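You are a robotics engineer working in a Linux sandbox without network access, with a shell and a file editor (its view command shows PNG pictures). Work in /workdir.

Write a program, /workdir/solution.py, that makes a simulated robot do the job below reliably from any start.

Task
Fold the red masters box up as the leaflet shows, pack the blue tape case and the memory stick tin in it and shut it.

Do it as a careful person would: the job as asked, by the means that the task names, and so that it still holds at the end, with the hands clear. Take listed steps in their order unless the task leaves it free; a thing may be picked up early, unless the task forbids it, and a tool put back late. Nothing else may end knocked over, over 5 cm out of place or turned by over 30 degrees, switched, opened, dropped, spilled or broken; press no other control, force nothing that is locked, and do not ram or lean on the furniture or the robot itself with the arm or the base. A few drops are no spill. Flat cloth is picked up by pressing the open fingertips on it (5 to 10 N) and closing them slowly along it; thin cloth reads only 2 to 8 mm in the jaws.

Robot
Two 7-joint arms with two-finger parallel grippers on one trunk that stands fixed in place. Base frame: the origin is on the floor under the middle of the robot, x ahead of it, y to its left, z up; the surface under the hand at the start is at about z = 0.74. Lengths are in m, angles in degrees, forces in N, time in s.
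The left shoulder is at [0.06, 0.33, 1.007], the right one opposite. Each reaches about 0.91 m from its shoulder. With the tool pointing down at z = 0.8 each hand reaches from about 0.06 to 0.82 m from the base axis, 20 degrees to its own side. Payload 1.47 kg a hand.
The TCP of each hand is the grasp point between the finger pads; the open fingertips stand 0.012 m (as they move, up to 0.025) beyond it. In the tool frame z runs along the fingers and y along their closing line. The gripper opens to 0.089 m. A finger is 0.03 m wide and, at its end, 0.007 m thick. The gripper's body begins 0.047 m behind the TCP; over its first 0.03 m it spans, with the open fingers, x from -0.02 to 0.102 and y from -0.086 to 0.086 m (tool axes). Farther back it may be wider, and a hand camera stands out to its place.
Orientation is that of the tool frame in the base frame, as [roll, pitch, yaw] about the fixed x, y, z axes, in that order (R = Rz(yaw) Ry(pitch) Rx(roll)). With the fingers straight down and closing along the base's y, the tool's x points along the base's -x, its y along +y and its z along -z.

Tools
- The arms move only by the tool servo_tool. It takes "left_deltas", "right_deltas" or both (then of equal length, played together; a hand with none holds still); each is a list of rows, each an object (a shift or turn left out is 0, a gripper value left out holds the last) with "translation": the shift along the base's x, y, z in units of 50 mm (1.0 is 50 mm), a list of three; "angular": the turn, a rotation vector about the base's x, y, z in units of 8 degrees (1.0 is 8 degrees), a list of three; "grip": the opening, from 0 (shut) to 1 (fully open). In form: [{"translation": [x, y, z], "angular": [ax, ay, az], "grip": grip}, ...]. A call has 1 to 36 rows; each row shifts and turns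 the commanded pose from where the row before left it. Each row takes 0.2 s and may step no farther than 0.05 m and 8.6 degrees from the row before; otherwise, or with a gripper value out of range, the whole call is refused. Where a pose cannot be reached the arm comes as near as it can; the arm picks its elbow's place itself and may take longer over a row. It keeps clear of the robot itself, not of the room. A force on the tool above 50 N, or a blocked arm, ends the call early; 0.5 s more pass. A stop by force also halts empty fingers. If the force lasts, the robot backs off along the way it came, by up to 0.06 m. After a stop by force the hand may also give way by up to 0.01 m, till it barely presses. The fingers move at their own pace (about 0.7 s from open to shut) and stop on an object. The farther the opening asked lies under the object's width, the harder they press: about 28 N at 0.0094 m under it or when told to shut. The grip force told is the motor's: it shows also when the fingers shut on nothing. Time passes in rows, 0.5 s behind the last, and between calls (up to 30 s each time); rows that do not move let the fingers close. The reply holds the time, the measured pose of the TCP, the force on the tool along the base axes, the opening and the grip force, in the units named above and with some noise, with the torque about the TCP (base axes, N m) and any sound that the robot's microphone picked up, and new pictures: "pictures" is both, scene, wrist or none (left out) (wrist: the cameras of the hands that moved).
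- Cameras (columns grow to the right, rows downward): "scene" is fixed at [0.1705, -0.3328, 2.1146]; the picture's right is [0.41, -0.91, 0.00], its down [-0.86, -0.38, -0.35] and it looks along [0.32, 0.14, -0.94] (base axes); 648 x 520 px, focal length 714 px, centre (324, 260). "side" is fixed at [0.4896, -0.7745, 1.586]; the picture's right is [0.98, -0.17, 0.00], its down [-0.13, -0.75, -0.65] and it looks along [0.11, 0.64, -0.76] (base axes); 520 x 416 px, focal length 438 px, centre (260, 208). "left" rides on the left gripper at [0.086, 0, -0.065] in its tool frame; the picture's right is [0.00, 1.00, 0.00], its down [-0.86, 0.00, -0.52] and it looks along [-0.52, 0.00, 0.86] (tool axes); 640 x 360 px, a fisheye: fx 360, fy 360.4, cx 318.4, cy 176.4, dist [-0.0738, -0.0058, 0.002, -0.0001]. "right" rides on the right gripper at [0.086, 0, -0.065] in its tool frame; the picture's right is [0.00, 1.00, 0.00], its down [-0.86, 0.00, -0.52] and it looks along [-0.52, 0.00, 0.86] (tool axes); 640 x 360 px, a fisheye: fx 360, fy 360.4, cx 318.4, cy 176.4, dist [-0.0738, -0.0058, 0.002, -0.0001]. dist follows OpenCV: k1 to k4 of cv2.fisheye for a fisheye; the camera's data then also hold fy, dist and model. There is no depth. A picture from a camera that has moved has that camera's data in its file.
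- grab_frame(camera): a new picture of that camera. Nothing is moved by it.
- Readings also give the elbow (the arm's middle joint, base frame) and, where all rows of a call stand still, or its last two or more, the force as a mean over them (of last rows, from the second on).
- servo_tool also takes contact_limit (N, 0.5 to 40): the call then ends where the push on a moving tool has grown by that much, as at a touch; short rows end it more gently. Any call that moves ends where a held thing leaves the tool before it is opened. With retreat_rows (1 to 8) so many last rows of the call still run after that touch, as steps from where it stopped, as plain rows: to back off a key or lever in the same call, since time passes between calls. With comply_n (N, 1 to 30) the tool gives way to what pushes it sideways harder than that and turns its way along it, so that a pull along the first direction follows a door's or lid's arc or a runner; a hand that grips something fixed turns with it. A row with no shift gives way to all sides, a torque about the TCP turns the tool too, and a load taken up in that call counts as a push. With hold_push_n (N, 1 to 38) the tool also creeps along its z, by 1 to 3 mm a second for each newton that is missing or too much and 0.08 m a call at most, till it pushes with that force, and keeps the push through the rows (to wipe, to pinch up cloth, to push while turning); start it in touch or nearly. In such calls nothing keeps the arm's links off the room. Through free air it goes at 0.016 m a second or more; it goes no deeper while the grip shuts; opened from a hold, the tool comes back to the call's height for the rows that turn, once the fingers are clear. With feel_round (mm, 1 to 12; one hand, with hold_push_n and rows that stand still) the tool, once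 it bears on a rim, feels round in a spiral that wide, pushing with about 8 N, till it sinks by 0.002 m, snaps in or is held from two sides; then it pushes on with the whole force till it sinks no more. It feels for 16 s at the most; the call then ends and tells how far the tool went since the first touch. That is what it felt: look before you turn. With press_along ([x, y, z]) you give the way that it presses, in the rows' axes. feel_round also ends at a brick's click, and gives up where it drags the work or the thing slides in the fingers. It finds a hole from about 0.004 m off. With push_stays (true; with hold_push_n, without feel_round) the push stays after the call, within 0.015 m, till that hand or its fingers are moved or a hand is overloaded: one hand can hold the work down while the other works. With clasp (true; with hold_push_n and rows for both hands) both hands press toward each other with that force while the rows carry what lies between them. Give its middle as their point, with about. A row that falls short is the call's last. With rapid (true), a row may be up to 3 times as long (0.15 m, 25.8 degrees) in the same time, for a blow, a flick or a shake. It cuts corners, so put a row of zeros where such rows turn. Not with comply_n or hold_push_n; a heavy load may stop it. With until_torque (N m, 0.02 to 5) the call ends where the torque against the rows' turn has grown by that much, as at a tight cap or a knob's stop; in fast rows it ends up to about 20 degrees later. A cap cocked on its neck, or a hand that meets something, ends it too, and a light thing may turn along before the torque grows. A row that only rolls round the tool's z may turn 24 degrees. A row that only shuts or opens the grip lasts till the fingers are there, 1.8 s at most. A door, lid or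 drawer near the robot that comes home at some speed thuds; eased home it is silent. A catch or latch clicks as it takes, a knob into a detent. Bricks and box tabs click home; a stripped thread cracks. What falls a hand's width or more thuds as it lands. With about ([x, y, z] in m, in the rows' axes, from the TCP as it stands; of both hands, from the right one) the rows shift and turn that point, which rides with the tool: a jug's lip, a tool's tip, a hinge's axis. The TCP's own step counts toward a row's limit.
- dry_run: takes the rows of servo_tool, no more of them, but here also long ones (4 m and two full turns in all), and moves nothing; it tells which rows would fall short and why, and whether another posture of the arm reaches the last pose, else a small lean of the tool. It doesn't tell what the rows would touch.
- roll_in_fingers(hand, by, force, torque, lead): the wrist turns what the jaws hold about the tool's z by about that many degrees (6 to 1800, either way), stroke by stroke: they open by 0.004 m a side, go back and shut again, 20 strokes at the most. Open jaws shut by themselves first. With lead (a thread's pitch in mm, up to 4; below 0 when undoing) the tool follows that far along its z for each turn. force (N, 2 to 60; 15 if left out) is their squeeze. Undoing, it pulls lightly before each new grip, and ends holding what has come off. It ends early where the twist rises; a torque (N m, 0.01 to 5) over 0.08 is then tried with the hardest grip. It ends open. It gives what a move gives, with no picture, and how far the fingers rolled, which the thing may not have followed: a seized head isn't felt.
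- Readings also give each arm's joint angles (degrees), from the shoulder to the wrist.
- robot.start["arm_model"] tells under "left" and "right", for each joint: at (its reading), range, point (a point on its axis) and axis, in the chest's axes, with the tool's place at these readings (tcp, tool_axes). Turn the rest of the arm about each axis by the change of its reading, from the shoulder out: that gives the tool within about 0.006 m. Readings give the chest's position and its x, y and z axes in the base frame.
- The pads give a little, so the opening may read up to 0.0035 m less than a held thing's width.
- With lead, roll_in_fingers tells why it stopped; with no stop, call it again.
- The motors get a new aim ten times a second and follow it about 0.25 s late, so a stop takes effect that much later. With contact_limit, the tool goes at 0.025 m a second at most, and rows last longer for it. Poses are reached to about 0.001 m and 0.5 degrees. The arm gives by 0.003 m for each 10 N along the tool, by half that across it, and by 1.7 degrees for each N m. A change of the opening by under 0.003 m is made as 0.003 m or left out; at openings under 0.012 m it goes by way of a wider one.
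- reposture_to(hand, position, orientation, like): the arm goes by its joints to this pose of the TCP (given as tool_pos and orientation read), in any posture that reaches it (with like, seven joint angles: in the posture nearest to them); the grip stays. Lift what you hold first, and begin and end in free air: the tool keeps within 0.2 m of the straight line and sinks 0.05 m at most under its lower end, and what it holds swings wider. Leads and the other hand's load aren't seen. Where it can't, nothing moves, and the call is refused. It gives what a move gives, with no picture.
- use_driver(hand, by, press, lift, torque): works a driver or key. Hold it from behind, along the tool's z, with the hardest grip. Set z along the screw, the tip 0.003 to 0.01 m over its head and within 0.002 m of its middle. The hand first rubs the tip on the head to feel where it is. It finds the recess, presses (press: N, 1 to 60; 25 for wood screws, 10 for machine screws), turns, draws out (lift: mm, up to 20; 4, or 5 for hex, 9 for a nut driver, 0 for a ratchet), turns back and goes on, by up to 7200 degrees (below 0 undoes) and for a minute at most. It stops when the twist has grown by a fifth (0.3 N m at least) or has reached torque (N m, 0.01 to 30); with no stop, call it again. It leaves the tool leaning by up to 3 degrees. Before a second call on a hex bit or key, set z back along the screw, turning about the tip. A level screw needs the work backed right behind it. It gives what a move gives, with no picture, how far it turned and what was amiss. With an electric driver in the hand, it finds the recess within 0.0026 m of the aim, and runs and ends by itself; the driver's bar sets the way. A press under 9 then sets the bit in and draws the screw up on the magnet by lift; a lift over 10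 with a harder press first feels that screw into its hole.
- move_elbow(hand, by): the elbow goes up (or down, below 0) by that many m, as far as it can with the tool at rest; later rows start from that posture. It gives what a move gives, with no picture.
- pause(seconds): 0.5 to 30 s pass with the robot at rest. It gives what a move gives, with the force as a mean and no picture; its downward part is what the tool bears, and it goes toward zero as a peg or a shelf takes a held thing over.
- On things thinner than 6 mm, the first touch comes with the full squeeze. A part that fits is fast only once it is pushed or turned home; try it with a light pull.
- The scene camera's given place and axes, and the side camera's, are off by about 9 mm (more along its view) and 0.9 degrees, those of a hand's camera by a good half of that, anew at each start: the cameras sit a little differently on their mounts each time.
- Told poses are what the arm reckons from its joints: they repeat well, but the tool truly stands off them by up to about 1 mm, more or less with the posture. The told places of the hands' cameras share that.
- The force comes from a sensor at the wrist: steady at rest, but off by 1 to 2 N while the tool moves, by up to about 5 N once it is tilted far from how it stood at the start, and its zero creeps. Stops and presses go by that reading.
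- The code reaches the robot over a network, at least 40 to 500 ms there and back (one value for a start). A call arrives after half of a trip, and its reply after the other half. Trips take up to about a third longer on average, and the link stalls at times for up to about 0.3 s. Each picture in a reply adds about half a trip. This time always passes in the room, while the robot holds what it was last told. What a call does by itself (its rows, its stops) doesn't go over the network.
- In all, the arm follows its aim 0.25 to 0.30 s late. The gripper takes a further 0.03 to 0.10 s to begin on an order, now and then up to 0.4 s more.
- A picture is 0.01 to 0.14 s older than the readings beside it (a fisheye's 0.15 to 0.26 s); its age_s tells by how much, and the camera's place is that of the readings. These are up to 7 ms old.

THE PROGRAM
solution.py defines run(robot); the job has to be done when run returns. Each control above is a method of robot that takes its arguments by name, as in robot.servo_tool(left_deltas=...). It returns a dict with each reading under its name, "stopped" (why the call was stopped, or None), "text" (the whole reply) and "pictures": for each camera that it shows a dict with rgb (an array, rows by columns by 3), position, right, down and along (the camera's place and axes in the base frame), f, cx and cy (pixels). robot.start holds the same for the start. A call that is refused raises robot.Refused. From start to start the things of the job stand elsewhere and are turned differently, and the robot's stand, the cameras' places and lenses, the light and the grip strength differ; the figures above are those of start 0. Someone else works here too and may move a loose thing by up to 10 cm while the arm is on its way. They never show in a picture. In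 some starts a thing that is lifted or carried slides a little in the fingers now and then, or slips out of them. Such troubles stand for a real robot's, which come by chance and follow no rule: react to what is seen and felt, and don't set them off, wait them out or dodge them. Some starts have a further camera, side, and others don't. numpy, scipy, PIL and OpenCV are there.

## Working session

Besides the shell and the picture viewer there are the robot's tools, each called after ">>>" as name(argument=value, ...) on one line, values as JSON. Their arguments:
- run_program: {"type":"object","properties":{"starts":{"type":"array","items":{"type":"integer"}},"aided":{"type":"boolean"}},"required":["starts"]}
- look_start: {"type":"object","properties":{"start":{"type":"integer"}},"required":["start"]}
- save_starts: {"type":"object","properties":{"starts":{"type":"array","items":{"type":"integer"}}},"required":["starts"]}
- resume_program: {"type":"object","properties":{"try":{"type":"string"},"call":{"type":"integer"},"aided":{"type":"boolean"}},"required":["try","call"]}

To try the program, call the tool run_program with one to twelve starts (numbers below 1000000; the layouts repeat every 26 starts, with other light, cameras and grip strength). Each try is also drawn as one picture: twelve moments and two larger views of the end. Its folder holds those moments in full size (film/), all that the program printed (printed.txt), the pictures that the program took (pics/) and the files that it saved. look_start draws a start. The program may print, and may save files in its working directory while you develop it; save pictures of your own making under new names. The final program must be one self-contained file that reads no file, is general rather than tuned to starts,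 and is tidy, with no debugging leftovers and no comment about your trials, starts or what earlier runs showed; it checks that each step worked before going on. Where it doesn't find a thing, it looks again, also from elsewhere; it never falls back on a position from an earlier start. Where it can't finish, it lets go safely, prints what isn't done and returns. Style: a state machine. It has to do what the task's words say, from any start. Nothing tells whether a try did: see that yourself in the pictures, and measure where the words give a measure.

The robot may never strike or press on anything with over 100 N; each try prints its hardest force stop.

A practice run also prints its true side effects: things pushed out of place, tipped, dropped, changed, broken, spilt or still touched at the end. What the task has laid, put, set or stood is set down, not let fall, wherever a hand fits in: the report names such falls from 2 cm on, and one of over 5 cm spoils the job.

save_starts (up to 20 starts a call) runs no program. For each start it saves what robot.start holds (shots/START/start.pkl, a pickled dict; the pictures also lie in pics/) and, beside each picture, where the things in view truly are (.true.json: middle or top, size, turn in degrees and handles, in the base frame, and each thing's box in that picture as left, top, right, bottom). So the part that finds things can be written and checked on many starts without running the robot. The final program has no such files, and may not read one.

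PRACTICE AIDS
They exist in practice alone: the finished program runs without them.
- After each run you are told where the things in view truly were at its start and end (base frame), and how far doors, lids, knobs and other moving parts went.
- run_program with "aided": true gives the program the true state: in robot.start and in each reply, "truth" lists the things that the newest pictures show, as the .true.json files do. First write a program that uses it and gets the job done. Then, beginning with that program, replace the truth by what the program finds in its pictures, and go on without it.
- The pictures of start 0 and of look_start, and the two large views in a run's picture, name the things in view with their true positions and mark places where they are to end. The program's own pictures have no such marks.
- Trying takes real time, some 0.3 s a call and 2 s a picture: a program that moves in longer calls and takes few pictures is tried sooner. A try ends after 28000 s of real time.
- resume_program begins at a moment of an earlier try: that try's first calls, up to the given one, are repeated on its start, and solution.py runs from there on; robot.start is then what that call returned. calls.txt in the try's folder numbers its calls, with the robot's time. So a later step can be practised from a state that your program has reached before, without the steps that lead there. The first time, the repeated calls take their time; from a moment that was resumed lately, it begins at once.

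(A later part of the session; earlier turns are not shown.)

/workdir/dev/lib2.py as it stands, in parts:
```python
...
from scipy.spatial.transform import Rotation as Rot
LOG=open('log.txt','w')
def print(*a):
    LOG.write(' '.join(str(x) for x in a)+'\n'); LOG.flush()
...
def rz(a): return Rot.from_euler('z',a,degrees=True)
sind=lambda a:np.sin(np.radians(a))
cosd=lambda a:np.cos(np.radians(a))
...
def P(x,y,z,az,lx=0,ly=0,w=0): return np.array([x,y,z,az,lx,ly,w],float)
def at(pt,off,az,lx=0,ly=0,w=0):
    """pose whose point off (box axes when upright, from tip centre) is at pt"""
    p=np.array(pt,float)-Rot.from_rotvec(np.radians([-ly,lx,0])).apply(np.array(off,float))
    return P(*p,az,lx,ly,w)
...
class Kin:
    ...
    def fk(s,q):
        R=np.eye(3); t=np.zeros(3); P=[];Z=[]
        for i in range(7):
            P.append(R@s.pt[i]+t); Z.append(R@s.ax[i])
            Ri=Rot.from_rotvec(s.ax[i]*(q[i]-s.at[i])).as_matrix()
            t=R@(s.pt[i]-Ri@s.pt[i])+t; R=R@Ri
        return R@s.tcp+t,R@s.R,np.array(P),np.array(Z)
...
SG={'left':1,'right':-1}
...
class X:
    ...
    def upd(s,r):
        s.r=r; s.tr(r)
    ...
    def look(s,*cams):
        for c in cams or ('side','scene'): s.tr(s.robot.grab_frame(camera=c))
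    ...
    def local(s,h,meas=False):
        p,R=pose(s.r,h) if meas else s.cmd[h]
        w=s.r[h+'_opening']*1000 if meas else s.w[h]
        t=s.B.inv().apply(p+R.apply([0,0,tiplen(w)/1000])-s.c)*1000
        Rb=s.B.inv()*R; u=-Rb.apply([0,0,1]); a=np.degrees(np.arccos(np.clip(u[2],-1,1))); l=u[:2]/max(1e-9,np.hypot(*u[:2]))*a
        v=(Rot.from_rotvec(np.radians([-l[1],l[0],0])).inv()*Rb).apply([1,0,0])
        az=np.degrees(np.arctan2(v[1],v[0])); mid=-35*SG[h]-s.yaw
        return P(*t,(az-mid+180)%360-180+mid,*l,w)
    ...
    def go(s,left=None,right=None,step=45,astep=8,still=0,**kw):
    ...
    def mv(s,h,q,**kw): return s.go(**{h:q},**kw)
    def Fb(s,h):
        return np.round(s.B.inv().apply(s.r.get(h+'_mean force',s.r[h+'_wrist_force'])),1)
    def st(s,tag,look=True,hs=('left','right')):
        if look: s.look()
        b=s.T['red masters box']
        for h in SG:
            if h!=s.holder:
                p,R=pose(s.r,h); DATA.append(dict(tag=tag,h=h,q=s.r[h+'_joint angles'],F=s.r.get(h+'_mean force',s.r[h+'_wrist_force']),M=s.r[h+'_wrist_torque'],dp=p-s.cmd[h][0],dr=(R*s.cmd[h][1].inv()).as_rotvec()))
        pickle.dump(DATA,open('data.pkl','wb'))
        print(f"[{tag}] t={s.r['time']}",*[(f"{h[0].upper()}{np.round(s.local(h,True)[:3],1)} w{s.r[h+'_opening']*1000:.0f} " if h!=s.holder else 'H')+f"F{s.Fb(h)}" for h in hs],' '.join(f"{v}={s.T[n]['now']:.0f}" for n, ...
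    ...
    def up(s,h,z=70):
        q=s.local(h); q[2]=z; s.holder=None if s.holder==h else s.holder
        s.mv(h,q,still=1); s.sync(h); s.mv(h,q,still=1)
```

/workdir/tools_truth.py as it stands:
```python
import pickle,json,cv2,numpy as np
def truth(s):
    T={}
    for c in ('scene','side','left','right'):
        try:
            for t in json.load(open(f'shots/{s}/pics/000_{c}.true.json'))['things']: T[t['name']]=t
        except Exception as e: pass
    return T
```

```bash
cd /workdir && sed -n '/^def roll/,$p' runs/037_start25/solution.py | tail -40; cat runs/037_start25/log.txt | cut -c1-200; ./L; ls runs/046_start25 runs/046_start25/film
```

```text
def roll(x,h,y=5):
    g=SG[h]; az=90*g
    T=lambda px,z,w=0,lx=0:at([px,g*y,z],[w/2+7,0,0],az,lx,0,w)   # outer tip corner of rear finger
    U=lambda px,z,w,lx=0:at([px,g*y,z],[w/2,0,0],az,lx,0,w)   # pad tip corner of rear finger
    x.mv(h,[T(-150,45)])
    x.mv(h,[T(-71.5-66*cosd(a)-1.5*sind(a),1.5+66*sind(a)) for a in range(40,91,10)],step=10); x.st('wall up')
    for px,z,lx in ((-58,67,0),(-48,62,0),(-42,54,4),(-39,46,8),(-38,40,8)):
        x.mv(h,T(px,z,0,lx),step=5,still=1); x.st(f'roll {px} {z}')
    x.mv(h,[U(-44,40,w,8) for w in (8,16,24,32)],still=2,pictures='wrist'); x.st('opened')
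    r=23
    for f in (105,120,135,150,165,180):
        px=-64.7+r*sind(f)-1.5*cosd(f)
        x.mv(h,U(px,39.6+r*cosd(f)+1.5*sind(f)-2,px+73,np.interp(f,[90,135],[8,0])),step=4,still=2,pictures='wrist'); x.st(f'roll {f}'); print(x.r[h+'_grasp_force'])
    x.mv(h,P(-68,g*y,14,az,w=0),still=3); x.st('pinch');print(x.r[h+'_opening'],x.r[h+'_grasp_force'])
    x.mv(h,P(-68,g*y,14,az,w=40),still=2); x.st('open'); x.up(h,70); x.st('up')
def run(robot):
    x=X(robot); x.holder='left'
    x.look(); x.frame(); roll(x,'right')
[wall up] t=217.7 HF[-2.3 -1.4 35.3] R[-79.9  -4.4  66.3] w0 F[-1.6  0.6 -0.6] LS=84 RS=84 LF=90 RF=90 LB=82 RB=82 FW=91 WT=6 IW=4 [0. 0. 1.] -90.0 0
[roll -58 67] t=220.1 HF[-2.2 -1.2 35.4] R[-66.4  -3.9  66.4] w0 F[-4.1  0.6 -0.1] LF=108 RF=109 FW=92 WT=15 IW=12 [0. 0. 1.] -90.0 0
[roll -48 62] t=222.2 HF[-2.  -1.2 35.3] R[-56.3  -3.5  62.9] w0 F[-3.7  0.   1.2] LF=109 RF=110 WT=29 [0. 0. 1.] -90.0 0
[roll -42 54] t=224.3 HF[ 0.3 -1.6 34.8] R[-50.7  -3.4  57.5] w0 F[-6.9 -1.5  5.9] WT=43 [0. 0. 1.] -89.0 0
[roll -39 46] t=226.3 HF[-2.  -1.2 35.4] R[-45.3  -3.5  49.9] w0 F[-2.8 -0.4  3.9] WT=63 [0. 0. 1.] -89.0 0
[roll -38 40] t=228.2 HF[-1.8 -1.2 35. ] R[-44.2  -3.3  45.5] w0 F[-3.5 -1.   6.7] WT=70 [0. 0. 1.] -89.0 0
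[opened] t=230.7 HF[-2.  -1.1 35.1] R[-56.1  -3.5  46.6] w32 F[1.7 0.6 4.6] LF=98 RF=99 FW=89 WT=72 IW=9 [0. 0. 1.] -89.0 0
[roll 105] t=233.7 HF[-2.  -1.1 35.1] R[-53.   -3.3  41.2] w31 F[1.9 0.2 6.9] LS=85 RS=85 LF=98 RF=98 WT=77 IW=11 [0. 0. 1.] -89.0 0
0.8
[roll 120] t=235.9 HF[-1.7 -1.  34.8] R[-53.1  -3.4  40.6] w29 F[-1.1 -5.1 17.5] LS=86 RS=86 LF=101 RF=101 FW=91 WT=79 IW=9 [0. 0. 1.] -90.0 0
2.5
[roll 135] t=238.7 HF[-1.2 -1.1 34.2] R[-55.2  -3.2  40.5] w24 F[-5.4 -7.4 27.7] LS=88 RS=88 WT=83 [0. 0. 1.] -90.0 0
4.9
[roll 150] t=241.4 HF[-1.  -1.1 34.1] R[-56.3  -3.   39.5] w23 F[-7.6 -9.7 34. ] LS=89 RS=89 RF=102 WT=87 IW=6 [1. 0. 1.] -90.0 0
7.7
   STOP stopped in row 3 (right hand): the held thing left the tool; the commanded pose is now the measured one
[roll 165] t=243.8 HF[-0.9 -1.1 33.9] R[-56.6  -2.8  41.9] w14 F[ -7.  -10.7  37.7] LF=91 RF=91 WT=83 IW=5 [1. 0. 1.] -90.0 0
0.2
[roll 180] t=247.2 HF[-0.7 -1.1 33.8] R[-62.5  -2.7  38.5] w12 F[ -8.3 -11.2  41.5] LS=90 RS=90 WT=97 IW=4 [1. 0. 1.] -90.0 0
8.1
[pinch] t=249.4 HF[-0.8 -1.  33.8] R[-61.7  -1.6  39.7] w0 F[-7.3 -9.8 42.5] IW=2 [1. 0. 1.] -90.0 0
0.0 22.1
[open] t=257.6 HF[-1.8 -0.9 35. ] R[-64.6  -0.5  19.9] w42 F[3.3 3.9 8.5] LF=89 RF=89 FW=88 IW=46 [1. 0. 1.] -90.0 0
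[up] t=259.3 HF[-2.  -0.8 34.5] R[-69.1  -5.4  67.3] w39 F[0.7 0.3 0. ] RS=89 LF=87 RF=86 FW=53 WT=57 IW=24 [1. 0. 1.] -90.0 0
/workdir/runs/046_start25
[lid down] t=365.2 L[401.  100.5 120.3] w0 F[-0.1 -0.   0.1] R[168.4  -1.3   8.2] w0 F[-0.2 -1.3 -0.1] LS=90 RS=90 RF=90 LB=82 RB=82 FW=89 WT=83 IW=96 BW=22 LID=-1 [ 5. -0. 26.] 1.0 20
[170.12  -2.35   3.56 -89.65 -28.7    0.45   0.  ]
[hold] t=369.0 L[400.7 101.  121. ] w0 F[-0.1 -0.   0.1] HF[-10.2   7.7  27.5] LID=0 [ 7. -1. 28.] 1.0 22
[ 0.52 -0.02  0.74] 91.0
z0 1.394817234515692
[pre 14.0 13.6] t=378.2 L[197.   91.1   2.9] w43 F[ 3.9 13.6  3.5] HF[-9.1  3.9 32.8]  [ 7. -3. 28.] 1.0 22
[pre 16.6 15.6] t=380.2 L[197.3  90.2   2.9] w43 F[ 3.7 15.6  4.6] HF[-8.4  3.  33.1]  [ 7. -4. 28.] 1.0 22
[lifted] t=382.1 L[197.6  88.7   8.4] w42 F[ 4.  12.2 -1.8] HF[-8.7  2.8 34.5] LW=11 [ 6. -5. 28.] 1.0 22
[lifted] t=384.2 L[197.6  85.6  16.9] w42 F[ 3.7 11.  -0.4] HF[-8.3  2.2 34.1] LW=27 [ 6. -5. 28.] 1.0 22
[lifted] t=387.4 L[194.   75.7  30.8] w40 F[-0.1  0.1  0.2] HF[-8.4  2.5 34.3] LW=9 [ 6. -5. 28.] 1.0 22
[behind] t=390.1 L[193.4 129.3   2.5] w0 F[-0.1  0.1  0.3] HF[-8.6  2.8 34.6]  [ 6. -5. 28.] 1.0 22
[top 168.6] t=396.2 L[194.1  72.9   7.3] w0 F[-0.1  0.1  0.2] HF[-8.2  2.6 34.4]  [ 6. -5. 28.] 1.0 22
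[top 168.6] t=400.4 L[194.1  72.9   7.3] w0 F[-0.   0.1  0.2] HF[-8.1  2.5 34.3]  [ 6. -5. 28.] 1.0 22
[done] t=404.2 L[194.  122.7  69.7] w0 F[-0.2  0.   0.2] HF[-8.2  2.6 34.7]  [ 6. -5. 28.] 1.0 22
[ 0.53 -0.02  0.74] 91.0
z0 1.4948532826210705
[pre 14.0 16.0] t=413.8 L[195.9 -92.6  11.5] w43 F[ -1.9 -16.2  -0.7] HF[-6.1  1.8 33.8] RW=17 [ 6.  1. 28.] 1.0 22
[lifted] t=415.8 L[196.  -89.4  19.2] w42 F[ -1.1 -11.7   1.1] HF[-6.   1.7 33.6] RW=33 [ 6.  1. 28.] 1.0 22
[lifted] t=417.7 L[196.  -85.9  24.2] w42 F[-0.3 -8.2  1.5] HF[-6.   1.7 33.7] RW=16 [ 6.  1. 28.] 1.0 22
[lifted] t=420.0 L[195.2 -77.5  30.7] w40 F[0.  0.1 0.2] HF[-5.8  1.3 33.4]  [ 6.  1. 28.] 1.0 22
[behind] t=422.7 L[ 195.6 -130.2    2.9] w0 F[-0.2  0.   0.1] HF[-6.3  1.9 34.1]  [ 6.  1. 28.] 1.0 22
[top 168.3] t=428.8 L[195.8 -73.    7.4] w0 F[-0.1  0.   0.2] HF[-5.8  1.4 33.5]  [ 6.  1. 28.] 1.0 22
[top 168.3] t=433.1 L[195.8 -73.    7.4] w0 F[-0.1  0.   0.2] HF[-5.7  1.3 33.4]  [ 6.  1. 28.] 1.0 22
[done] t=436.8 L[ 195.1 -121.9   70. ] w0 F[-0.2 -0.1  0.1] HF[-5.6  1.2 33.2]  [ 6.  1. 28.] 1.0 22
[ 0.53 -0.02  0.74] 91.0
z0 0.910422392711622
[pre 14.0 14.5] t=447.2 L[250.5  -0.1   5.7] w43 F[14.4  0.4 -0.3] HF[-5.9  1.3 33.4] FL=4 [ 6. -0. 28.] 1.0 22
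[pre 15.7 16.1] t=449.1 L[250.3  -0.2   5.5] w43 F[16.   0.7  0. ] HF[-6.   1.3 33.5]  [ 6. -0. 28.] 1.0 22
[lifted] t=451.6 L[248.2  -0.2  13. ] w43 F[16.1  0.4  0.1] HF[-6.2  1.2 33.5] FL=19 [ 6. -0. 28.] 1.0 22
[lifted] t=453.5 L[243.6  -0.2  22.3] w42 F[11.4  1.4  2.9] HF[-5.8  1.2 33.4] FL=40 [ 6. -0. 28.] 1.0 22
[lifted] t=455.9 L[233.3  -0.5  31.8] w40 F[-0.  -0.3  0. ] HF[-5.3  0.9 33.1] FL=19 [ 6. -0. 28.] 1.0 22
[behind] t=458.7 L[287.    0.    2.5] w0 F[ 0.1 -0.1  0.3] HF[-5.8  1.4 33.6]  [ 6. -0. 28.] 1.0 22
[top 156.7] t=465.2 L[230.8  -3.   11.2] w0 F[6.8 0.3 6.6] HF[-7.7  2.4 34.9] FL=153 [ 6. -0. 28.] 1.0 22
[top 165.6] t=467.9 L[229.9  -3.2   8.1] w0 F[6.2 0.4 6.8] HF[-7.7  2.3 34.9] FL=163 [ 6. -0. 28.] 1.0 22
[top 166.2] t=472.3 L[229.9  -3.2   7.9] w0 F[6.1 0.2 6.6] HF[-7.7  2.3 35. ]  [ 6. -0. 28.] 1.0 22
[done] t=476.0 L[278.1  -0.4  70.2] w0 F[-0.1 -0.1  0.1] HF[-7.1  1.6 35.3] FL=97 [ 6. -0. 28.] 1.0 22
[end] t=481.2 L[278.3  -1.   69.5] w0 F[ 0.1 -0.1  0.2] R[-99.6   0.9 120.1] w0 F[-0.2 -1.7  0.2] BW=23 [-1. -0.  1.] 1.0 0
runs/046_start25:
calls.txt
data.pkl
film
film.png
log.txt
pics
printed.txt
solution.py

runs/046_start25/film:
00_349s.png
01_366s.png
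02_381s.png
03_388s.png
04_401s.png
05_414s.png
06_423s.png
07_437s.png
08_450s.png
09_456s.png
10_473s.png
11_482s.png
```

View /workdir/start0/pics/000_scene.png

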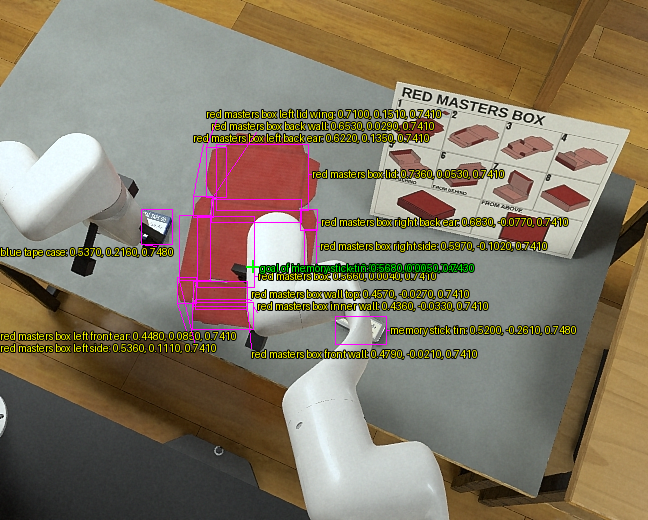

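View /workdir/start0/pics/000_side.png

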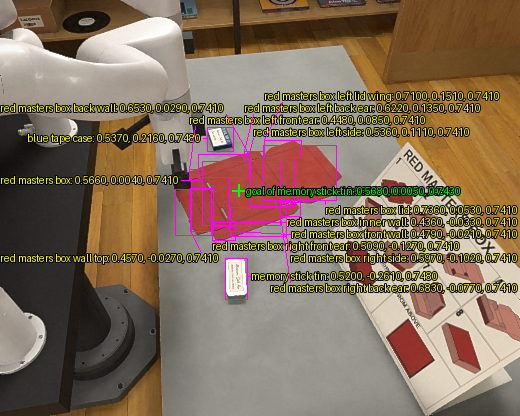

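View /workdir/runs/046_start25/film.png

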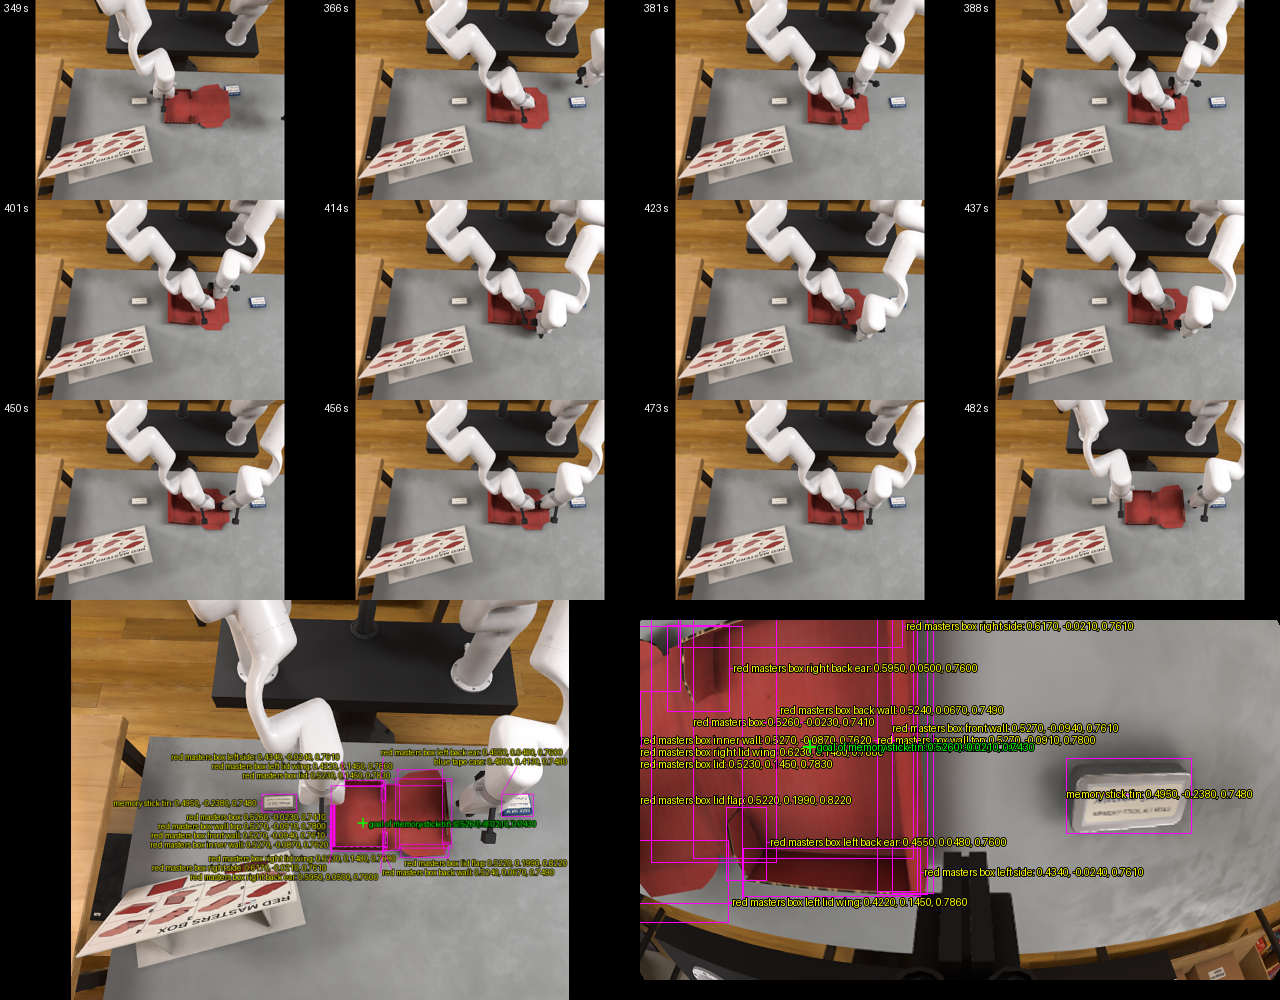

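```bash
cd /workdir && cat runs/046_start25/printed.txt | head -80; cat runs/046_start25/calls.txt | awk 'NR>300' | cut -c1-160 | head -130; ls v
```

```text
301 344.7 s grab_frame
302 345.0 s grab_frame
303 347.9 s servo_tool
304 349.1 s servo_tool
305 349.2 s grab_frame
306 349.5 s grab_frame
307 349.8 s grab_frame
308 350.1 s grab_frame
309 355.3 s servo_tool
310 358.1 s servo_tool
311 359.6 s servo_tool
312 361.9 s servo_tool
313 365.2 s servo_tool
314 365.4 s grab_frame
315 365.7 s grab_frame
316 369.0 s servo_tool
317 369.2 s grab_frame
318 369.5 s grab_frame
319 369.8 s grab_frame
320 370.1 s grab_frame
321 372.5 s servo_tool
322 374.2 s servo_tool
323 375.7 s servo_tool
324 378.2 s servo_tool
325 378.4 s grab_frame
326 378.8 s grab_frame
327 380.2 s servo_tool
328 380.4 s grab_frame
329 380.7 s grab_frame
330 382.1 s servo_tool
331 382.3 s grab_frame
332 382.6 s grab_frame
333 384.2 s servo_tool
334 384.4 s grab_frame
335 384.7 s grab_frame
336 387.4 s servo_tool
337 387.6 s grab_frame
338 387.8 s grab_frame
339 390.1 s servo_tool
340 390.3 s grab_frame
341 390.6 s grab_frame
342 392.4 s servo_tool
343 396.2 s servo_tool
344 396.4 s grab_frame
345 396.7 s grab_frame
346 400.4 s pause
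347 400.7 s grab_frame
348 400.9 s grab_frame
349 404.2 s servo_tool
350 404.4 s grab_frame
351 404.7 s grab_frame
352 407.3 s servo_tool
353 407.5 s grab_frame
354 407.8 s grab_frame
355 409.9 s servo_tool
356 411.3 s servo_tool
357 413.8 s servo_tool
358 414.0 s grab_frame
359 414.3 s grab_frame
360 415.8 s servo_tool
361 415.9 s grab_frame
362 416.2 s grab_frame
363 417.7 s servo_tool
364 417.8 s grab_frame
365 418.1 s grab_frame
366 420.0 s servo_tool
367 420.2 s grab_frame
368 420.4 s grab_frame
369 422.7 s servo_tool
370 422.9 s grab_frame
371 423.2 s grab_frame
372 425.0 s servo_tool
373 428.8 s servo_tool
374 428.9 s grab_frame
375 429.2 s grab_frame
376 433.1 s pause
377 433.2 s grab_frame
378 433.5 s grab_frame
379 436.8 s servo_tool
380 436.9 s grab_frame
381 437.2 s grab_frame
382 441.1 s servo_tool
383 441.3 s grab_frame
384 441.6 s grab_frame
385 443.4 s servo_tool
386 444.9 s servo_tool
387 447.2 s servo_tool
388 447.4 s grab_frame
389 447.7 s grab_frame
390 449.1 s servo_tool
391 449.3 s grab_frame
392 449.6 s grab_frame
393 451.6 s servo_tool
394 451.8 s grab_frame
395 452.1 s grab_frame
396 453.5 s servo_tool
397 453.7 s grab_frame
398 454.0 s grab_frame
399 455.9 s servo_tool
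400 456.2 s grab_frame
401 456.5 s grab_frame
402 458.7 s servo_tool
403 458.9 s grab_frame
404 459.2 s grab_frame
405 461.2 s servo_tool
406 465.2 s servo_tool
407 465.4 s grab_frame
408 465.7 s grab_frame
409 467.9 s servo_tool
410 468.1 s grab_frame
411 468.4 s grab_frame
412 472.3 s pause
413 472.5 s grab_frame
414 472.8 s grab_frame
415 476.0 s servo_tool
416 476.2 s grab_frame
417 476.5 s grab_frame
418 477.9 s servo_tool
419 479.1 s servo_tool
420 481.2 s servo_tool
421 481.4 s grab_frame
422 481.6 s grab_frame
a.png
b.png
m.png
o1.png
o2.png
sheet0.png
sheet18.png
sheet9.png
```

```bash
cd /workdir && cat > dev/steps5.py <<'EOF'
def fold2(x,h,c,n,L,az,top,lean=7,w=40,push=17):
    c=np.array(c,float); n=np.array(n,float); r=L-7
    def U(d,z): return at([*(c+n*d),z],[*(n*w/2),0],az,*(n*lean),w)
    T=lambda d,z:P(*(c+n*(d+7)),z,az)
    x.mv(h,[U(L+6,60),U(L+6,4)],still=1)
    x.mv(h,U(L+6,-6),step=2,contact_limit=2)
    z0=x.local(h,True)[2]-U(0,0)[2]; print('z0',z0)
    x.mv(h,U(L+6,z0+1),still=2)
    F0=x.Fb(h)[:2]@n
    d,z=L-12,z0
    x.mv(h,U(d,z),step=4,still=2)
    a0=0
    for a in (2,10,20,30,40):
        f=x.Fb(h)[:2]@n-F0; zt=x.local(h,True)[2]-U(0,0)[2]-z0
        x.st(f'lift {a0} f={f:.1f} zt={zt:.1f}')
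        if f<4: break
        z+=max(0,L*sind(a)-zt); d-=np.clip(push*cosd(a)-f,-2,6)+L*(cosd(a0)-cosd(a)); a0=a
        x.mv(h,U(d,z),step=3,still=2)
    x.st('lifted')
    arc=lambda a:T(r*cosd(a)+1.5*sind(a),1.5+r*sind(a)-1.5*cosd(a))
    x.mv(h,[U(L+6,L*.6),U(L+10,30),T(L+6,30),T(L+6,z0+1)],step=15); x.st('behind')
    x.mv(h,[T(L-11,z0+1)],step=6,still=2); x.st('s2')
    x.mv(h,[T(L*cosd(30)-10,z0+6),T(L*cosd(45)-9,z0+11),T(L*cosd(60)-7,z0+16)],step=4,still=2); x.st('s2')
    def ang():
        q=x.local(h,True); dy=7-(q[:2]-c)@n; dz=q[2]-1.5
        return 180-np.degrees(np.arctan2(dz,dy)-1.5/np.hypot(dy,dz))
    k=top+4
    x.mv(h,[arc(a) for a in np.linspace(90,k,7)],step=8,still=8)
    for i in range(3):
        e=top-ang(); x.st(f'top {ang():.1f}')
        if e<1: break
        k+=e; x.mv(h,arc(k),still=6)
    x.upd(x.robot.pause(seconds=3)); x.st(f'top {ang():.1f}')
    x.mv(h,[arc(a) for a in np.linspace(top,90,5)]+[T(18,30),T(28,70)],step=10); x.st('done')
def lidframe(x):
    x.look(); t=x.T['lid']; x.yaw=90+(x.T['red masters box']['yaw']); x.B=rz(x.yaw); x.c=np.array(t['pivot'][:2]+[0.74])-x.B.apply([0.1096,0,0]); print(x.c,x.yaw)
EOF
cat > dev/e18.py <<'EOF'
def run(robot):
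    x=X(robot); x.holder='right'
    lidframe(x)
    x.mv('left',P(250,150,100,0))
    fold2(x,'left',(195,87),(0,1),29.5,0,163)
    x.mv('left',[P(300,120,80,0),P(300,-120,80,0)]); lidframe(x)
    fold2(x,'left',(195,-87),(0,-1),29.5,0,163)
    x.mv('left',[P(300,-120,80,0),P(300,0,80,-90)]); lidframe(x)
    fold2(x,'left',(242.5,0),(1,0),31,-90,165)
    x.up('right',90); x.go(right=P(-100,0,120,-90)); x.st('end')
EOF
cat dev/lib2.py dev/steps4.py dev/steps5.py dev/e18.py > solution.py
```

```text
(no output)
```

>>> resume_program(try="046_start25", call=318, aided=true)

```text
start 25: the program ran to its end; ended at 490 s after 114 calls; force stops 0; side effects: none; picture: runs/047_start25/film.png
truly, at the start (base frame, m): red masters box middle [0.56, -0.007, 0.741], turned -96.0 degrees; blue tape case middle [0.416, 0.279, 0.748], turned -84.0 degrees; red masters box inside top [0.562, -0.007, 0.743], turned -96.0 degrees; memory stick tin middle [0.495, -0.238, 0.748], turned -86.0 degrees; red masters box right front ear middle [0.458, -0.108, 0.741], turned to 0.0 degrees (shut 90.0, open 0.0); red masters box right side middle [0.549, -0.117, 0.741], turned to 0.0 degrees (shut 90.0, open 0.0); red masters box right back ear middle [0.639, -0.126, 0.741], turned to 0.0 degrees (shut 90.0, open 0.0); red masters box left front ear middle [0.479, 0.112, 0.741], turned to 0.0 degrees (shut 90.0, open 0.0); red masters box front wall middle [0.469, 0.002, 0.741], turned to -0.0 degrees (shut 90.0, open 0.0); red masters box wall top middle [0.447, 0.004, 0.741], turned to 0.0 degrees (shut 90.0, open 0.0); red masters box inner wall middle [0.425, 0.006, 0.741], turned to 0.0 degrees (shut 90.0, open 0.0); red masters box left side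 middle [0.571, 0.103, 0.741], turned to 0.0 degrees (shut 90.0, open 0.0); red masters box back wall middle [0.65, -0.016, 0.741], turned to 0.0 degrees (shut 90.0, open 0.0); red masters box right lid wing middle [0.728, -0.125, 0.741], turned to 0.0 degrees (shut 90.0, open 0.0); red masters box left back ear middle [0.66, 0.094, 0.741], turned to 0.0 degrees (shut 90.0, open 0.0); box leaflet middle [0.776, -0.38, 0.873], turned -74.0 degrees
truly, at the end (base frame, m): red masters box middle [0.521, -0.024, 0.741], turned 1.0 degrees; blue tape case middle [0.48, 0.413, 0.748], turned -85.0 degrees; red masters box inside top [0.521, -0.022, 0.743], turned 1.0 degrees; memory stick tin middle [0.495, -0.238, 0.748], turned -86.0 degrees; red masters box lid flap middle [0.518, 0.197, 0.822], turned to 96.6 degrees (shut 90.0, open 0.0); red masters box wall top middle [0.522, -0.092, 0.78], turned to 83.0 degrees (shut 90.0, open 0.0); red masters box lid middle [0.518, 0.144, 0.783], turned to 0.2 degrees (shut 90.0, open 0.0); red masters box front wall middle [0.522, -0.096, 0.761], turned to 89.2 degrees (shut 90.0, open 0.0); red masters box inner wall middle [0.522, -0.089, 0.762], turned to 95.8 degrees (shut 90.0, open 0.0); red masters box left lid wing middle [0.417, 0.145, 0.784], turned to 0.1 degrees (shut 90.0, open 0.0); red masters box right lid wing middle [0.619, 0.148, 0.784], turned to 0.1 degrees (shut 90.0, open 0.0); red masters box right side middle [0.613, -0.022, 0.761], turned to 89.7 degrees (shut 90.0, open 0.0); red masters box left side middle [0.429, -0.025, 0.761], turned to 89.6 degrees (shut 90.0, open 0.0); red masters box back wall middle [0.52, 0.065, 0.749], turned to 23.1 degrees (shut 90.0, open 0.0); red masters box right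 back ear middle [0.59, 0.048, 0.76], turned to 82.2 degrees (shut 90.0, open 0.0); red masters box left back ear middle [0.45, 0.046, 0.76], turned to 81.6 degrees (shut 90.0, open 0.0)
truly, parts that move: red masters box right front ear turns from 90 (shut) to 0 (open) degrees: 0 at the start, 0 to 89.5 on the way, 89.5 at the end; red masters box right side turns from 90 (shut) to 0 (open) degrees: 0 at the start, 0 to 89.7 on the way, 89.7 at the end; red masters box right back ear turns from 90 (shut) to 0 (open) degrees: 0 at the start, 0 to 82.3 on the way, 82.2 at the end; red masters box left front ear turns from 90 (shut) to 0 (open) degrees: 0 at the start, 0 to 0 on the way, 0 at the end; red masters box front wall turns from 90 (shut) to 0 (open) degrees: -0 at the start, -0 to 89.2 on the way, 89.2 at the end; red masters box wall top turns from 90 (shut) to 0 (open) degrees: 0 at the start, 0 to 83 on the way, 83 at the end; red masters box inner wall turns from 90 (shut) to 0 (open) degrees: 0 at the start, 0 to 95.8 on the way, 95.8 at the end; red masters box left side turns from 90 (shut) to 0 (open) degrees: 0 at the start, 0 to 89.6 on the way, 89.6 at the end
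```

```bash
cd /workdir && ./L 170
```

```text
/workdir/runs/047_start25
[ 0.52 -0.02  0.74] 91.0
z0 1.2845245957087839
[lift 0 f=4.0 zt=2.2] t=379.2 L[194.8  84.8   5.9] w41 F[-0.1  4.   6.8] HF[-11.9   9.2  34. ] LS=90 RS=90 LB=82 RB=82 FW=89 WT=83 IW=96 BW=22 [ 6.  1. 28.] 1.0 22
[lift 2 f=4.6 zt=2.1] t=381.5 L[194.2  80.    5.8] w41 F[0.1 4.6 7.6] HF[-11.8   9.   33.9]  [ 6.  1. 28.] 1.0 22
[lift 10 f=0.0 zt=3.0] t=384.0 L[195.7  72.3   6.7] w40 F[-0.1  0.   0.2] HF[-11.9   9.2  34.1]  [ 6.  1. 28.] 1.0 22
[lifted] t=384.0 L[195.7  72.3   6.7] w40 F[-0.1  0.   0.2] HF[-11.9   9.2  34.1]  [ 6.  1. 28.] 1.0 22
[behind] t=387.5 L[195.3 129.5   1.4] w0 F[-0.4  0.   0.3] HF[-11.3   8.7  33.5]  [ 6.  1. 28.] 1.0 22
[s2] t=389.9 L[195.  111.7   3. ] w0 F[-0.7  2.4  4.5] HF[-11.5   9.   33.9]  [ 6.  1. 28.] 1.0 22
[s2] t=393.0 L[194.9 101.1  16.8] w0 F[0.  0.2 0.1] HF[-11.5   8.9  33.9]  [ 6.  1. 28.] 1.0 22
[top 167.0] t=397.6 L[194.8  72.1   8.1] w0 F[-0.1  0.1  0.2] HF[-11.3   8.8  33.8]  [ 6.  1. 28.] 1.0 22
[top 167.0] t=401.8 L[194.8  72.1   8.1] w0 F[-0.1  0.1  0.3] HF[-11.2   8.7  33.8]  [ 6.  1. 28.] 1.0 22
[done] t=405.6 L[195.3 121.6  69.4] w0 F[ 0.   0.  -0.2] HF[-11.    8.4  33.6]  [ 6.  1. 28.] 1.0 22
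[ 0.52 -0.02  0.74] 91.0
z0 0.9796307455803435
[lift 0 f=1.6 zt=2.6] t=417.0 L[195.1 -86.    6. ] w40 F[ 0.2 -1.8  3.2] HF[-12.8  10.   35.9]  [ 6.  1. 28.] 1.0 22
[lifted] t=417.0 L[195.1 -86.    6. ] w40 F[ 0.2 -1.8  3.2] HF[-12.8  10.   35.9]  [ 6. -0. 28.] 1.0 22
[behind] t=420.3 L[ 195.  -129.5    1.6] w0 F[ 0.2 -0.   0.2] HF[-12.8   9.8  35.9]  [ 6. -0. 28.] 1.0 22
[s2] t=422.6 L[ 194.9 -113.     3.3] w0 F[ 0.3 -1.   2.5] HF[-12.6   9.7  35.7]  [ 6. -0. 28.] 1.0 22
[s2] t=425.6 L[ 195.1 -101.6   16.9] w0 F[ 0.  -0.   0.1] HF[-12.6   9.7  35.8]  [ 6. -0. 28.] 1.0 22
[top 166.5] t=430.1 L[194.9 -72.3   8.3] w0 F[-0.1 -0.1  0.1] HF[-12.4   9.6  35.7]  [ 6. -0. 28.] 1.0 22
[top 166.5] t=434.4 L[194.9 -72.3   8.3] w0 F[-0.1 -0.1  0.2] HF[-12.3   9.4  35.6]  [ 6. -0. 28.] 1.0 22
[done] t=438.1 L[ 194.9 -121.2   70.2] w0 F[-0.2 -0.2  0.1] HF[-12.1   9.2  35.4]  [ 6. -0. 28.] 1.0 22
[ 0.52 -0.02  0.74] 91.0
z0 1.1745204669384037
[lift 0 f=12.7 zt=-0.1] t=449.7 L[250.9  -0.    3.5] w42 F[12.6  1.2  2. ] HF[-12.    8.9  35.3]  [ 6. -0. 28.] 1.0 22
[lift 2 f=17.8 zt=0.6] t=451.8 L[250.3  -0.2   4.3] w43 F[17.7  1.4  0.9] HF[-12.1   8.9  35.4] FL=1 [ 6. -0. 28.] 1.0 22
[lift 10 f=17.4 zt=4.9] t=454.0 L[250.1  -0.2   8.6] w43 F[17.3  1.2 -0.2] HF[-12.1   8.9  35.4] FL=10 [ 6. -0. 28.] 1.0 22
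[lift 20 f=14.9 zt=11.0] t=456.1 L[248.2  -0.2  14.6] w43 F[14.8  1.1  0.1] HF[-12.    8.9  35.4] FL=22 [ 6. -0. 28.] 1.0 22
[lift 30 f=13.5 zt=16.3] t=458.3 L[245.3  -0.2  19.9] w42 F[13.4  2.   2.3] HF[-11.9   8.7  35.2] FL=34 [ 6. -0. 28.] 1.0 22
[lifted] t=460.4 L[241.4  -0.1  24.7] w42 F[12.   2.8  4.8] HF[-11.7   8.6  35.1] FL=46 [ 6. -0. 28.] 1.0 22
[behind] t=463.1 L[287.    0.6   1.8] w0 F[0.  0.  0.2] HF[-11.5   8.5  35.1] FL=20 [ 6. -0. 28.] 1.0 22
[s2] t=465.5 L[283.8   0.3   4.1] w0 F[20.2  3.3  6.4] HF[-11.7   8.5  35.1] FL=25 [ 6. -0. 28.] 1.0 22
[s2] t=468.4 L[260.4  -0.1  16. ] w0 F[ 3.9 -2.1 -0.8] HF[-11.7   8.6  35.3] FL=84 [ 6. -0. 28.] 1.0 22
[top 158.2] t=473.0 L[231.3  -1.7  10.4] w0 F[9.8 1.9 7.8] HF[-12.7   9.1  34.9] FL=154 [ 6. -0. 28.] 1.0 22
[top 166.1] t=475.7 L[230.7  -2.    7.7] w0 F[9.3 0.8 7.2] HF[-12.7   9.1  35. ] FL=163 [ 6. -0. 28.] 1.0 22
[top 166.1] t=480.0 L[230.7  -2.1   7.7] w0 F[9.4 0.5 7.2] HF[-12.6   9.1  34.9]  [ 6. -0. 28.] 1.0 22
[done] t=483.8 L[277.1  -0.2  70.5] w0 F[-0.  -0.1  0. ] HF[-11.4   8.4  35.2] FL=97 [ 6. -0. 28.] 1.0 22
[end] t=488.9 L[277.5  -0.2  69.6] w0 F[-0.3  0.   0. ] R[-100.3   -0.1  120.2] w0 F[-0.1 -1.3  0.3] RF=90 BW=23 [-0. -0.  1.] 1.0 0
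```

```bash
cd /workdir && cat > dev/e19.py <<'EOF'
def probe(x,h,c,n,L,az,lean,w,dz):
    c=np.array(c,float); n=np.array(n,float)
    off=w/2 if w else (-7 if az%180==0 else -15)
    def U(d,z): return at([*(c+n*d),z],[*(n*off),0],az,*(n*lean),w)
    x.mv(h,[U(L+5,20),U(L+5,4)],still=2)
    F0=x.Fb(h)
    x.mv(h,U(L+5,-6),step=2,contact_limit=2)
    z0=x.local(h,True)[2]-U(0,0)[2]
    x.mv(h,U(L+5,z0+dz),still=1)
    out=[]
    for d in (-2,-5,-8,-11,-14,-17):
        x.mv(h,U(L+d,z0+dz),step=2,still=2)
        F=x.Fb(h)-F0; q=x.local(h,True); e=q[:3]-U(L,z0)[:3]
        out.append(f"({e[:2]@n+(x.r[h+'_opening']*1000-w)/2:.1f},{e[2]:.1f}|{F[:2]@n:.0f},{F[2]:.0f})")
        if d<-6 and F[:2]@n<3: break
    print(n,az,lean,w,dz,f'z0={z0:.1f}',*out)
    x.mv(h,[U(L+5,z0+dz+1),U(L+5,20)],step=8)
    x.st('',hs=('right',))
def run(robot):
    x=X(robot); x.holder='right'
    lidframe(x)
    x.mv('left',P(250,150,100,0))
    for lean,w,dz in ((7,40,-1),(7,40,0),(7,40,.5),(15,40,-1),(15,40,0),(15,40,.5),(2,40,0),(7,0,-1),(7,0,0),(7,0,.5)):
        probe(x,'left',(195,87),(0,1),29.5,0,lean,w,dz); lidframe(x)
EOF
cat dev/lib2.py dev/steps4.py dev/steps5.py dev/e19.py > solution.py
```

```text
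(no output)
```

>>> resume_program(try="046_start25", call=318, aided=true)

```text
start 25: the program ran to its end; ended at 535 s after 138 calls; force stops 0; side effects: mb box lid is still touched; picture: runs/048_start25/film.png
truly, at the start (base frame, m): red masters box middle [0.56, -0.007, 0.741], turned -96.0 degrees; blue tape case middle [0.416, 0.279, 0.748], turned -84.0 degrees; red masters box inside top [0.562, -0.007, 0.743], turned -96.0 degrees; memory stick tin middle [0.495, -0.238, 0.748], turned -86.0 degrees; red masters box right front ear middle [0.458, -0.108, 0.741], turned to 0.0 degrees (shut 90.0, open 0.0); red masters box right side middle [0.549, -0.117, 0.741], turned to 0.0 degrees (shut 90.0, open 0.0); red masters box right back ear middle [0.639, -0.126, 0.741], turned to 0.0 degrees (shut 90.0, open 0.0); red masters box left front ear middle [0.479, 0.112, 0.741], turned to 0.0 degrees (shut 90.0, open 0.0); red masters box front wall middle [0.469, 0.002, 0.741], turned to -0.0 degrees (shut 90.0, open 0.0); red masters box wall top middle [0.447, 0.004, 0.741], turned to 0.0 degrees (shut 90.0, open 0.0); red masters box inner wall middle [0.425, 0.006, 0.741], turned to 0.0 degrees (shut 90.0, open 0.0); red masters box left side middle [0.571, 0.103, 0.741], turned to 0.0 degrees (shut 90.0, open 0.0); red masters box back wall middle [0.65, -0.016, 0.741], turned to 0.0 degrees (shut 90.0, open 0.0); red masters box right lid wing middle [0.728, -0.125, 0.741], turned to 0.0 degrees (shut 90.0, open 0.0); red masters box left back ear middle [0.66, 0.094, 0.741], turned to 0.0 degrees (shut 90.0, open 0.0); box leaflet middle [0.776, -0.38, 0.873], turned -74.0 degrees
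truly, at the end (base frame, m): red masters box middle [0.526, -0.016, 0.768], turned 1.0 degrees; blue tape case middle [0.48, 0.413, 0.748], turned -85.0 degrees; red masters box inside top [0.526, -0.014, 0.769], turned 1.0 degrees; memory stick tin middle [0.495, -0.238, 0.748], turned -86.0 degrees; red masters box lid middle [0.524, 0.155, 0.741], turned to 0.0 degrees (shut 90.0, open 0.0); red masters box left lid wing middle [0.423, 0.156, 0.741], turned to 0.1 degrees (shut 90.0, open 0.0); red masters box back wall middle [0.525, 0.069, 0.741], turned to 22.0 degrees (shut 90.0, open 0.0); red masters box lid flap middle [0.523, 0.236, 0.741], turned to 0.1 degrees (shut 90.0, open 0.0); red masters box right back ear middle [0.595, 0.058, 0.759], turned to 82.2 degrees (shut 90.0, open 0.0); red masters box left back ear middle [0.455, 0.056, 0.759], turned to 81.6 degrees (shut 90.0, open 0.0); red masters box right lid wing middle [0.625, 0.159, 0.742], turned to 0.1 degrees (shut 90.0, open 0.0); red masters box right side middle [0.618, -0.008, 0.786], turned to 89.7 degrees (shut 90.0, open 0.0); red masters box left side middle [0.435, -0.01, 0.786], turned to 89.6 degrees (shut 90.0, open 0.0); red masters box wall top middle [0.527, -0.065, 0.83], turned to 83.0 degrees (shut 90.0, open 0.0); red masters box front wall middle [0.527, -0.076, 0.813], turned to 89.2 degrees (shut 90.0, open 0.0)
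truly, parts that move: red masters box right front ear turns from 90 (shut) to 0 (open) degrees: 0 at the start, 0 to 0 on the way, 0 at the end; red masters box right side turns from 90 (shut) to 0 (open) degrees: 0 at the start, 0 to 89.7 on the way, 89.7 at the end; red masters box right back ear turns from 90 (shut) to 0 (open) degrees: 0 at the start, 0 to 82.2 on the way, 82.2 at the end; red masters box left front ear turns from 90 (shut) to 0 (open) degrees: 0 at the start, 0 to 0 on the way, 0 at the end; red masters box front wall turns from 90 (shut) to 0 (open) degrees: -0 at the start, -0 to 89.2 on the way, 89.2 at the end; red masters box wall top turns from 90 (shut) to 0 (open) degrees: 0 at the start, 0 to 83 on the way, 83 at the end; red masters box inner wall turns from 90 (shut) to 0 (open) degrees: 0 at the start, 0 to 0 on the way, 0 at the end; red masters box left side turns from 90 (shut) to 0 (open) degrees: 0 at the start, 0 to 89.6 on the way, 89.6 at the end
```

```bash
cd /workdir && ./L 190 | grep -v '^\[ 0.5'
```

```text
/workdir/runs/048_start25
[0. 1.] 0 7 40 -1 z0=1.3 (0.4,-0.5|3,4) (0.2,-0.6|7,6) (-0.3,-0.8|12,9) (-1.0,-0.9|15,11) (-1.6,-0.9|18,13) (-3.2,-1.1|19,13)
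[] t=388.7 HF[-9.6  5.2 34.4] LS=90 RS=90 LB=82 RB=82 FW=89 WT=83 BW=22 [ 7. -3. 28.] 1.0 22
[0. 1.] 0 7 40 0 z0=1.3 (0.0,-0.5|3,3) (-0.2,-0.5|6,3) (-0.4,-0.9|11,6) (-0.2,-1.0|16,10) (-1.0,-1.0|18,10) (-2.0,-1.3|20,11)
[] t=406.7 HF[-8.3  2.7 34.3]  [ 6. -1. 28.] 1.0 22
[0. 1.] 0 7 40 0.5 z0=1.2 (-0.0,0.1|3,1) (-0.2,-0.3|8,4) (-0.4,-0.6|11,5) (-0.2,-0.8|15,7) (-0.4,-1.0|20,10) (-1.2,-1.0|22,12)
[] t=423.9 HF[-6.8  1.3 34.9]  [ 5. -0. 28.] 1.0 22
[0. 1.] 0 15 40 -1 z0=1.9 (-0.1,-0.3|4,6) (-0.4,-0.5|9,11) (-0.3,-0.4|13,16) (-0.7,-0.8|18,21) (-0.7,-0.9|22,24) (-0.7,-0.9|25,25)
[] t=440.6 HF[-6.9  1.4 34.8]  [ 5.  1. 28.] 1.0 22
[0. 1.] 0 15 40 0 z0=1.8 (-0.4,0.1|4,3) (-0.7,-0.2|8,8) (-0.7,-0.4|13,13) (-0.8,-0.6|17,18) (-0.6,-0.6|21,20) (-0.9,-0.7|25,22)
[] t=458.0 HF[-6.8  1.5 35.1]  [ 6.  1. 28.] 1.0 22
[0. 1.] 0 15 40 0.5 z0=2.1 (-0.3,0.2|2,0) (-3.8,1.6|3,5) (-6.9,1.9|4,7) (-9.0,1.9|4,6) (-11.9,1.6|4,7) (-15.2,2.0|4,7)
[] t=474.7 HF[-6.3  1.  34.6]  [ 6.  1. 28.] 1.0 22
[0. 1.] 0 2 40 0 z0=2.0 (-0.8,0.3|2,3) (-3.3,0.9|2,3) (-6.7,1.0|3,5) (-9.5,1.1|3,5)
[] t=488.6 HF[-6.1  0.8 34.6]  [ 6.  1. 28.] 1.0 22
[0. 1.] 0 7 0 -1 z0=1.8 (-1.6,-0.3|2,4) (-3.8,1.0|5,8) (-6.8,1.8|5,9) (-9.5,1.9|6,10) (-13.2,2.0|6,10) (-15.9,1.9|7,11)
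[] t=505.3 HF[-6.   0.6 34.4]  [ 6.  1. 28.] 1.0 22
[0. 1.] 0 7 0 0 z0=1.9 (-1.7,0.0|2,3) (-3.9,1.0|3,5) (-7.2,1.9|3,6)
[] t=517.2 HF[-6.   0.5 34.4]  [ 6.  1. 28.] 1.0 22
[0. 1.] 0 7 0 0.5 z0=2.1 (-2.3,1.0|2,3) (-4.8,1.4|3,6) (-7.5,1.5|3,6) (-10.9,1.9|3,6) (-14.1,1.8|4,6) (-16.5,1.9|4,7)
[] t=533.9 HF[-6.   0.5 34.6]  [ 6.  1. 28.] 1.0 22
```

```bash
cd /workdir && cat > dev/fitc.py <<'EOF'
import pickle,glob,numpy as np,sys
from scipy.optimize import least_squares
src=open('dev/lib2.py').read().replace("LOG=open('log.txt','w')","LOG=sys.stdout"); exec(src)
st=pickle.load(open('shots/25/start.pkl','rb')); K={h:Kin(st,h) for h in SG}
rows=[]
for f in sorted(glob.glob('runs/*_start25/data.pkl')):
    for d in pickle.load(open(f,'rb')):
        F=np.array(d['F']); 
        if np.linalg.norm(F)<4 or np.linalg.norm(d['dp'])<0.0008 or np.linalg.norm(d['dp'])>0.04: continue
        p,R,Pt,Z=K[d['h']].fk(np.radians(d['q'])); J=np.vstack([np.cross(Z,p-Pt).T,Z.T])
        tau=J.T@np.r_[F,d['M']]
        rows.append((J[:3]*tau*1000,np.array(d['dp'])*1000,F,f[5:8],d['tag'],J,d['dr'],tau))
A=np.array([r[0] for r in rows]); b=np.array([r[1] for r in rows]); print(len(rows))
r=least_squares(lambda c:(A@c-b).ravel(),np.ones(7)*1e-3,loss='soft_l1',f_scale=0.5,x_scale=1e-3); print(1/r.x)
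e=A@r.x-b; print(np.percentile(np.linalg.norm(e,axis=1),[25,50,75,90,97]),np.percentile(np.linalg.norm(b,axis=1),[25,50,75,90]))
for i in range(0,len(rows),12): print(rows[i][3],rows[i][4][:12],rows[i][2],b[i],e[i])
EOF
python3 dev/fitc.py; python3 -c "
from tools_truth import truth
for s in range(26):
    t=truth(s); t=t if isinstance(t,dict) else {x['name']:x for x in t}; print(t['red masters box']['centre'][2],end=' ')"
```

```text
144
[ 3853.54   388.36   437.85 -1502.62   284.63   110.92    -0.01]
[0.98 1.59 2.11 2.69 3.29] [ 5.61  7.64 12.85 16.57]
028 pre [-14.33   4.26   4.75] [-8.08  1.45 -1.82] [ 0.64 -0.55 -1.4 ]
032 lift 20 [-5.5 -0.6 -0.2] [-4.53 -0.   -1.22] [2.07 0.33 0.05]
033 pre [ -4.3 -21.4   8.3] [  0.7 -12.9   0.3] [ 0.32 -0.4  -1.13]
034 lifted [-3.4 17.3  8. ] [ 1.93 13.59  1.35] [ 0.68 -0.26  0.97]
035 top 151.1 [-2.15  4.62  9.61] [1.73 1.76 6.29] [ 1.05  0.04 -0.12]
035 lift 30 [-5.6 -1.   0.2] [-4.68  0.5  -1.09] [2.67 0.96 0.42]
037 roll -58 67 [-4.1  0.6 -0.1] [-1.5   1.   -0.62] [-1.85 -0.01 -0.51]
038 roll -58 67 [-4.6 -0.9  0.4] [-3.1  1.1 -0.9] [-0.03 -1.05 -0.26]
038 roll 180 [ 5.78 -5.68 44.1 ] [15.1  4.6 31.7] [ 0.15 -0.33  2.24]
043 pre [-3.1  6.6  4.1] [ 0.2   6.14 -0.  ] [ 0.42 -0.39  2.  ]
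046 pre 14.0 16. [16.2  -1.62 -0.74] [9.25 1.12 4.3 ] [ 0.99 -1.53  1.48]
047 s2 [-2.37 -0.79  4.48] [0.67 0.08 0.69] [-0.61 -0.61  0.23]
0.741 0.741 0.741 0.741 0.741 0.741 0.741 0.741 0.741 0.741 0.741 0.741 0.741 0.741 0.741 0.741 0.741 0.741 0.741 0.741 0.741 0.741 0.741 0.741 0.741 0.741 
```

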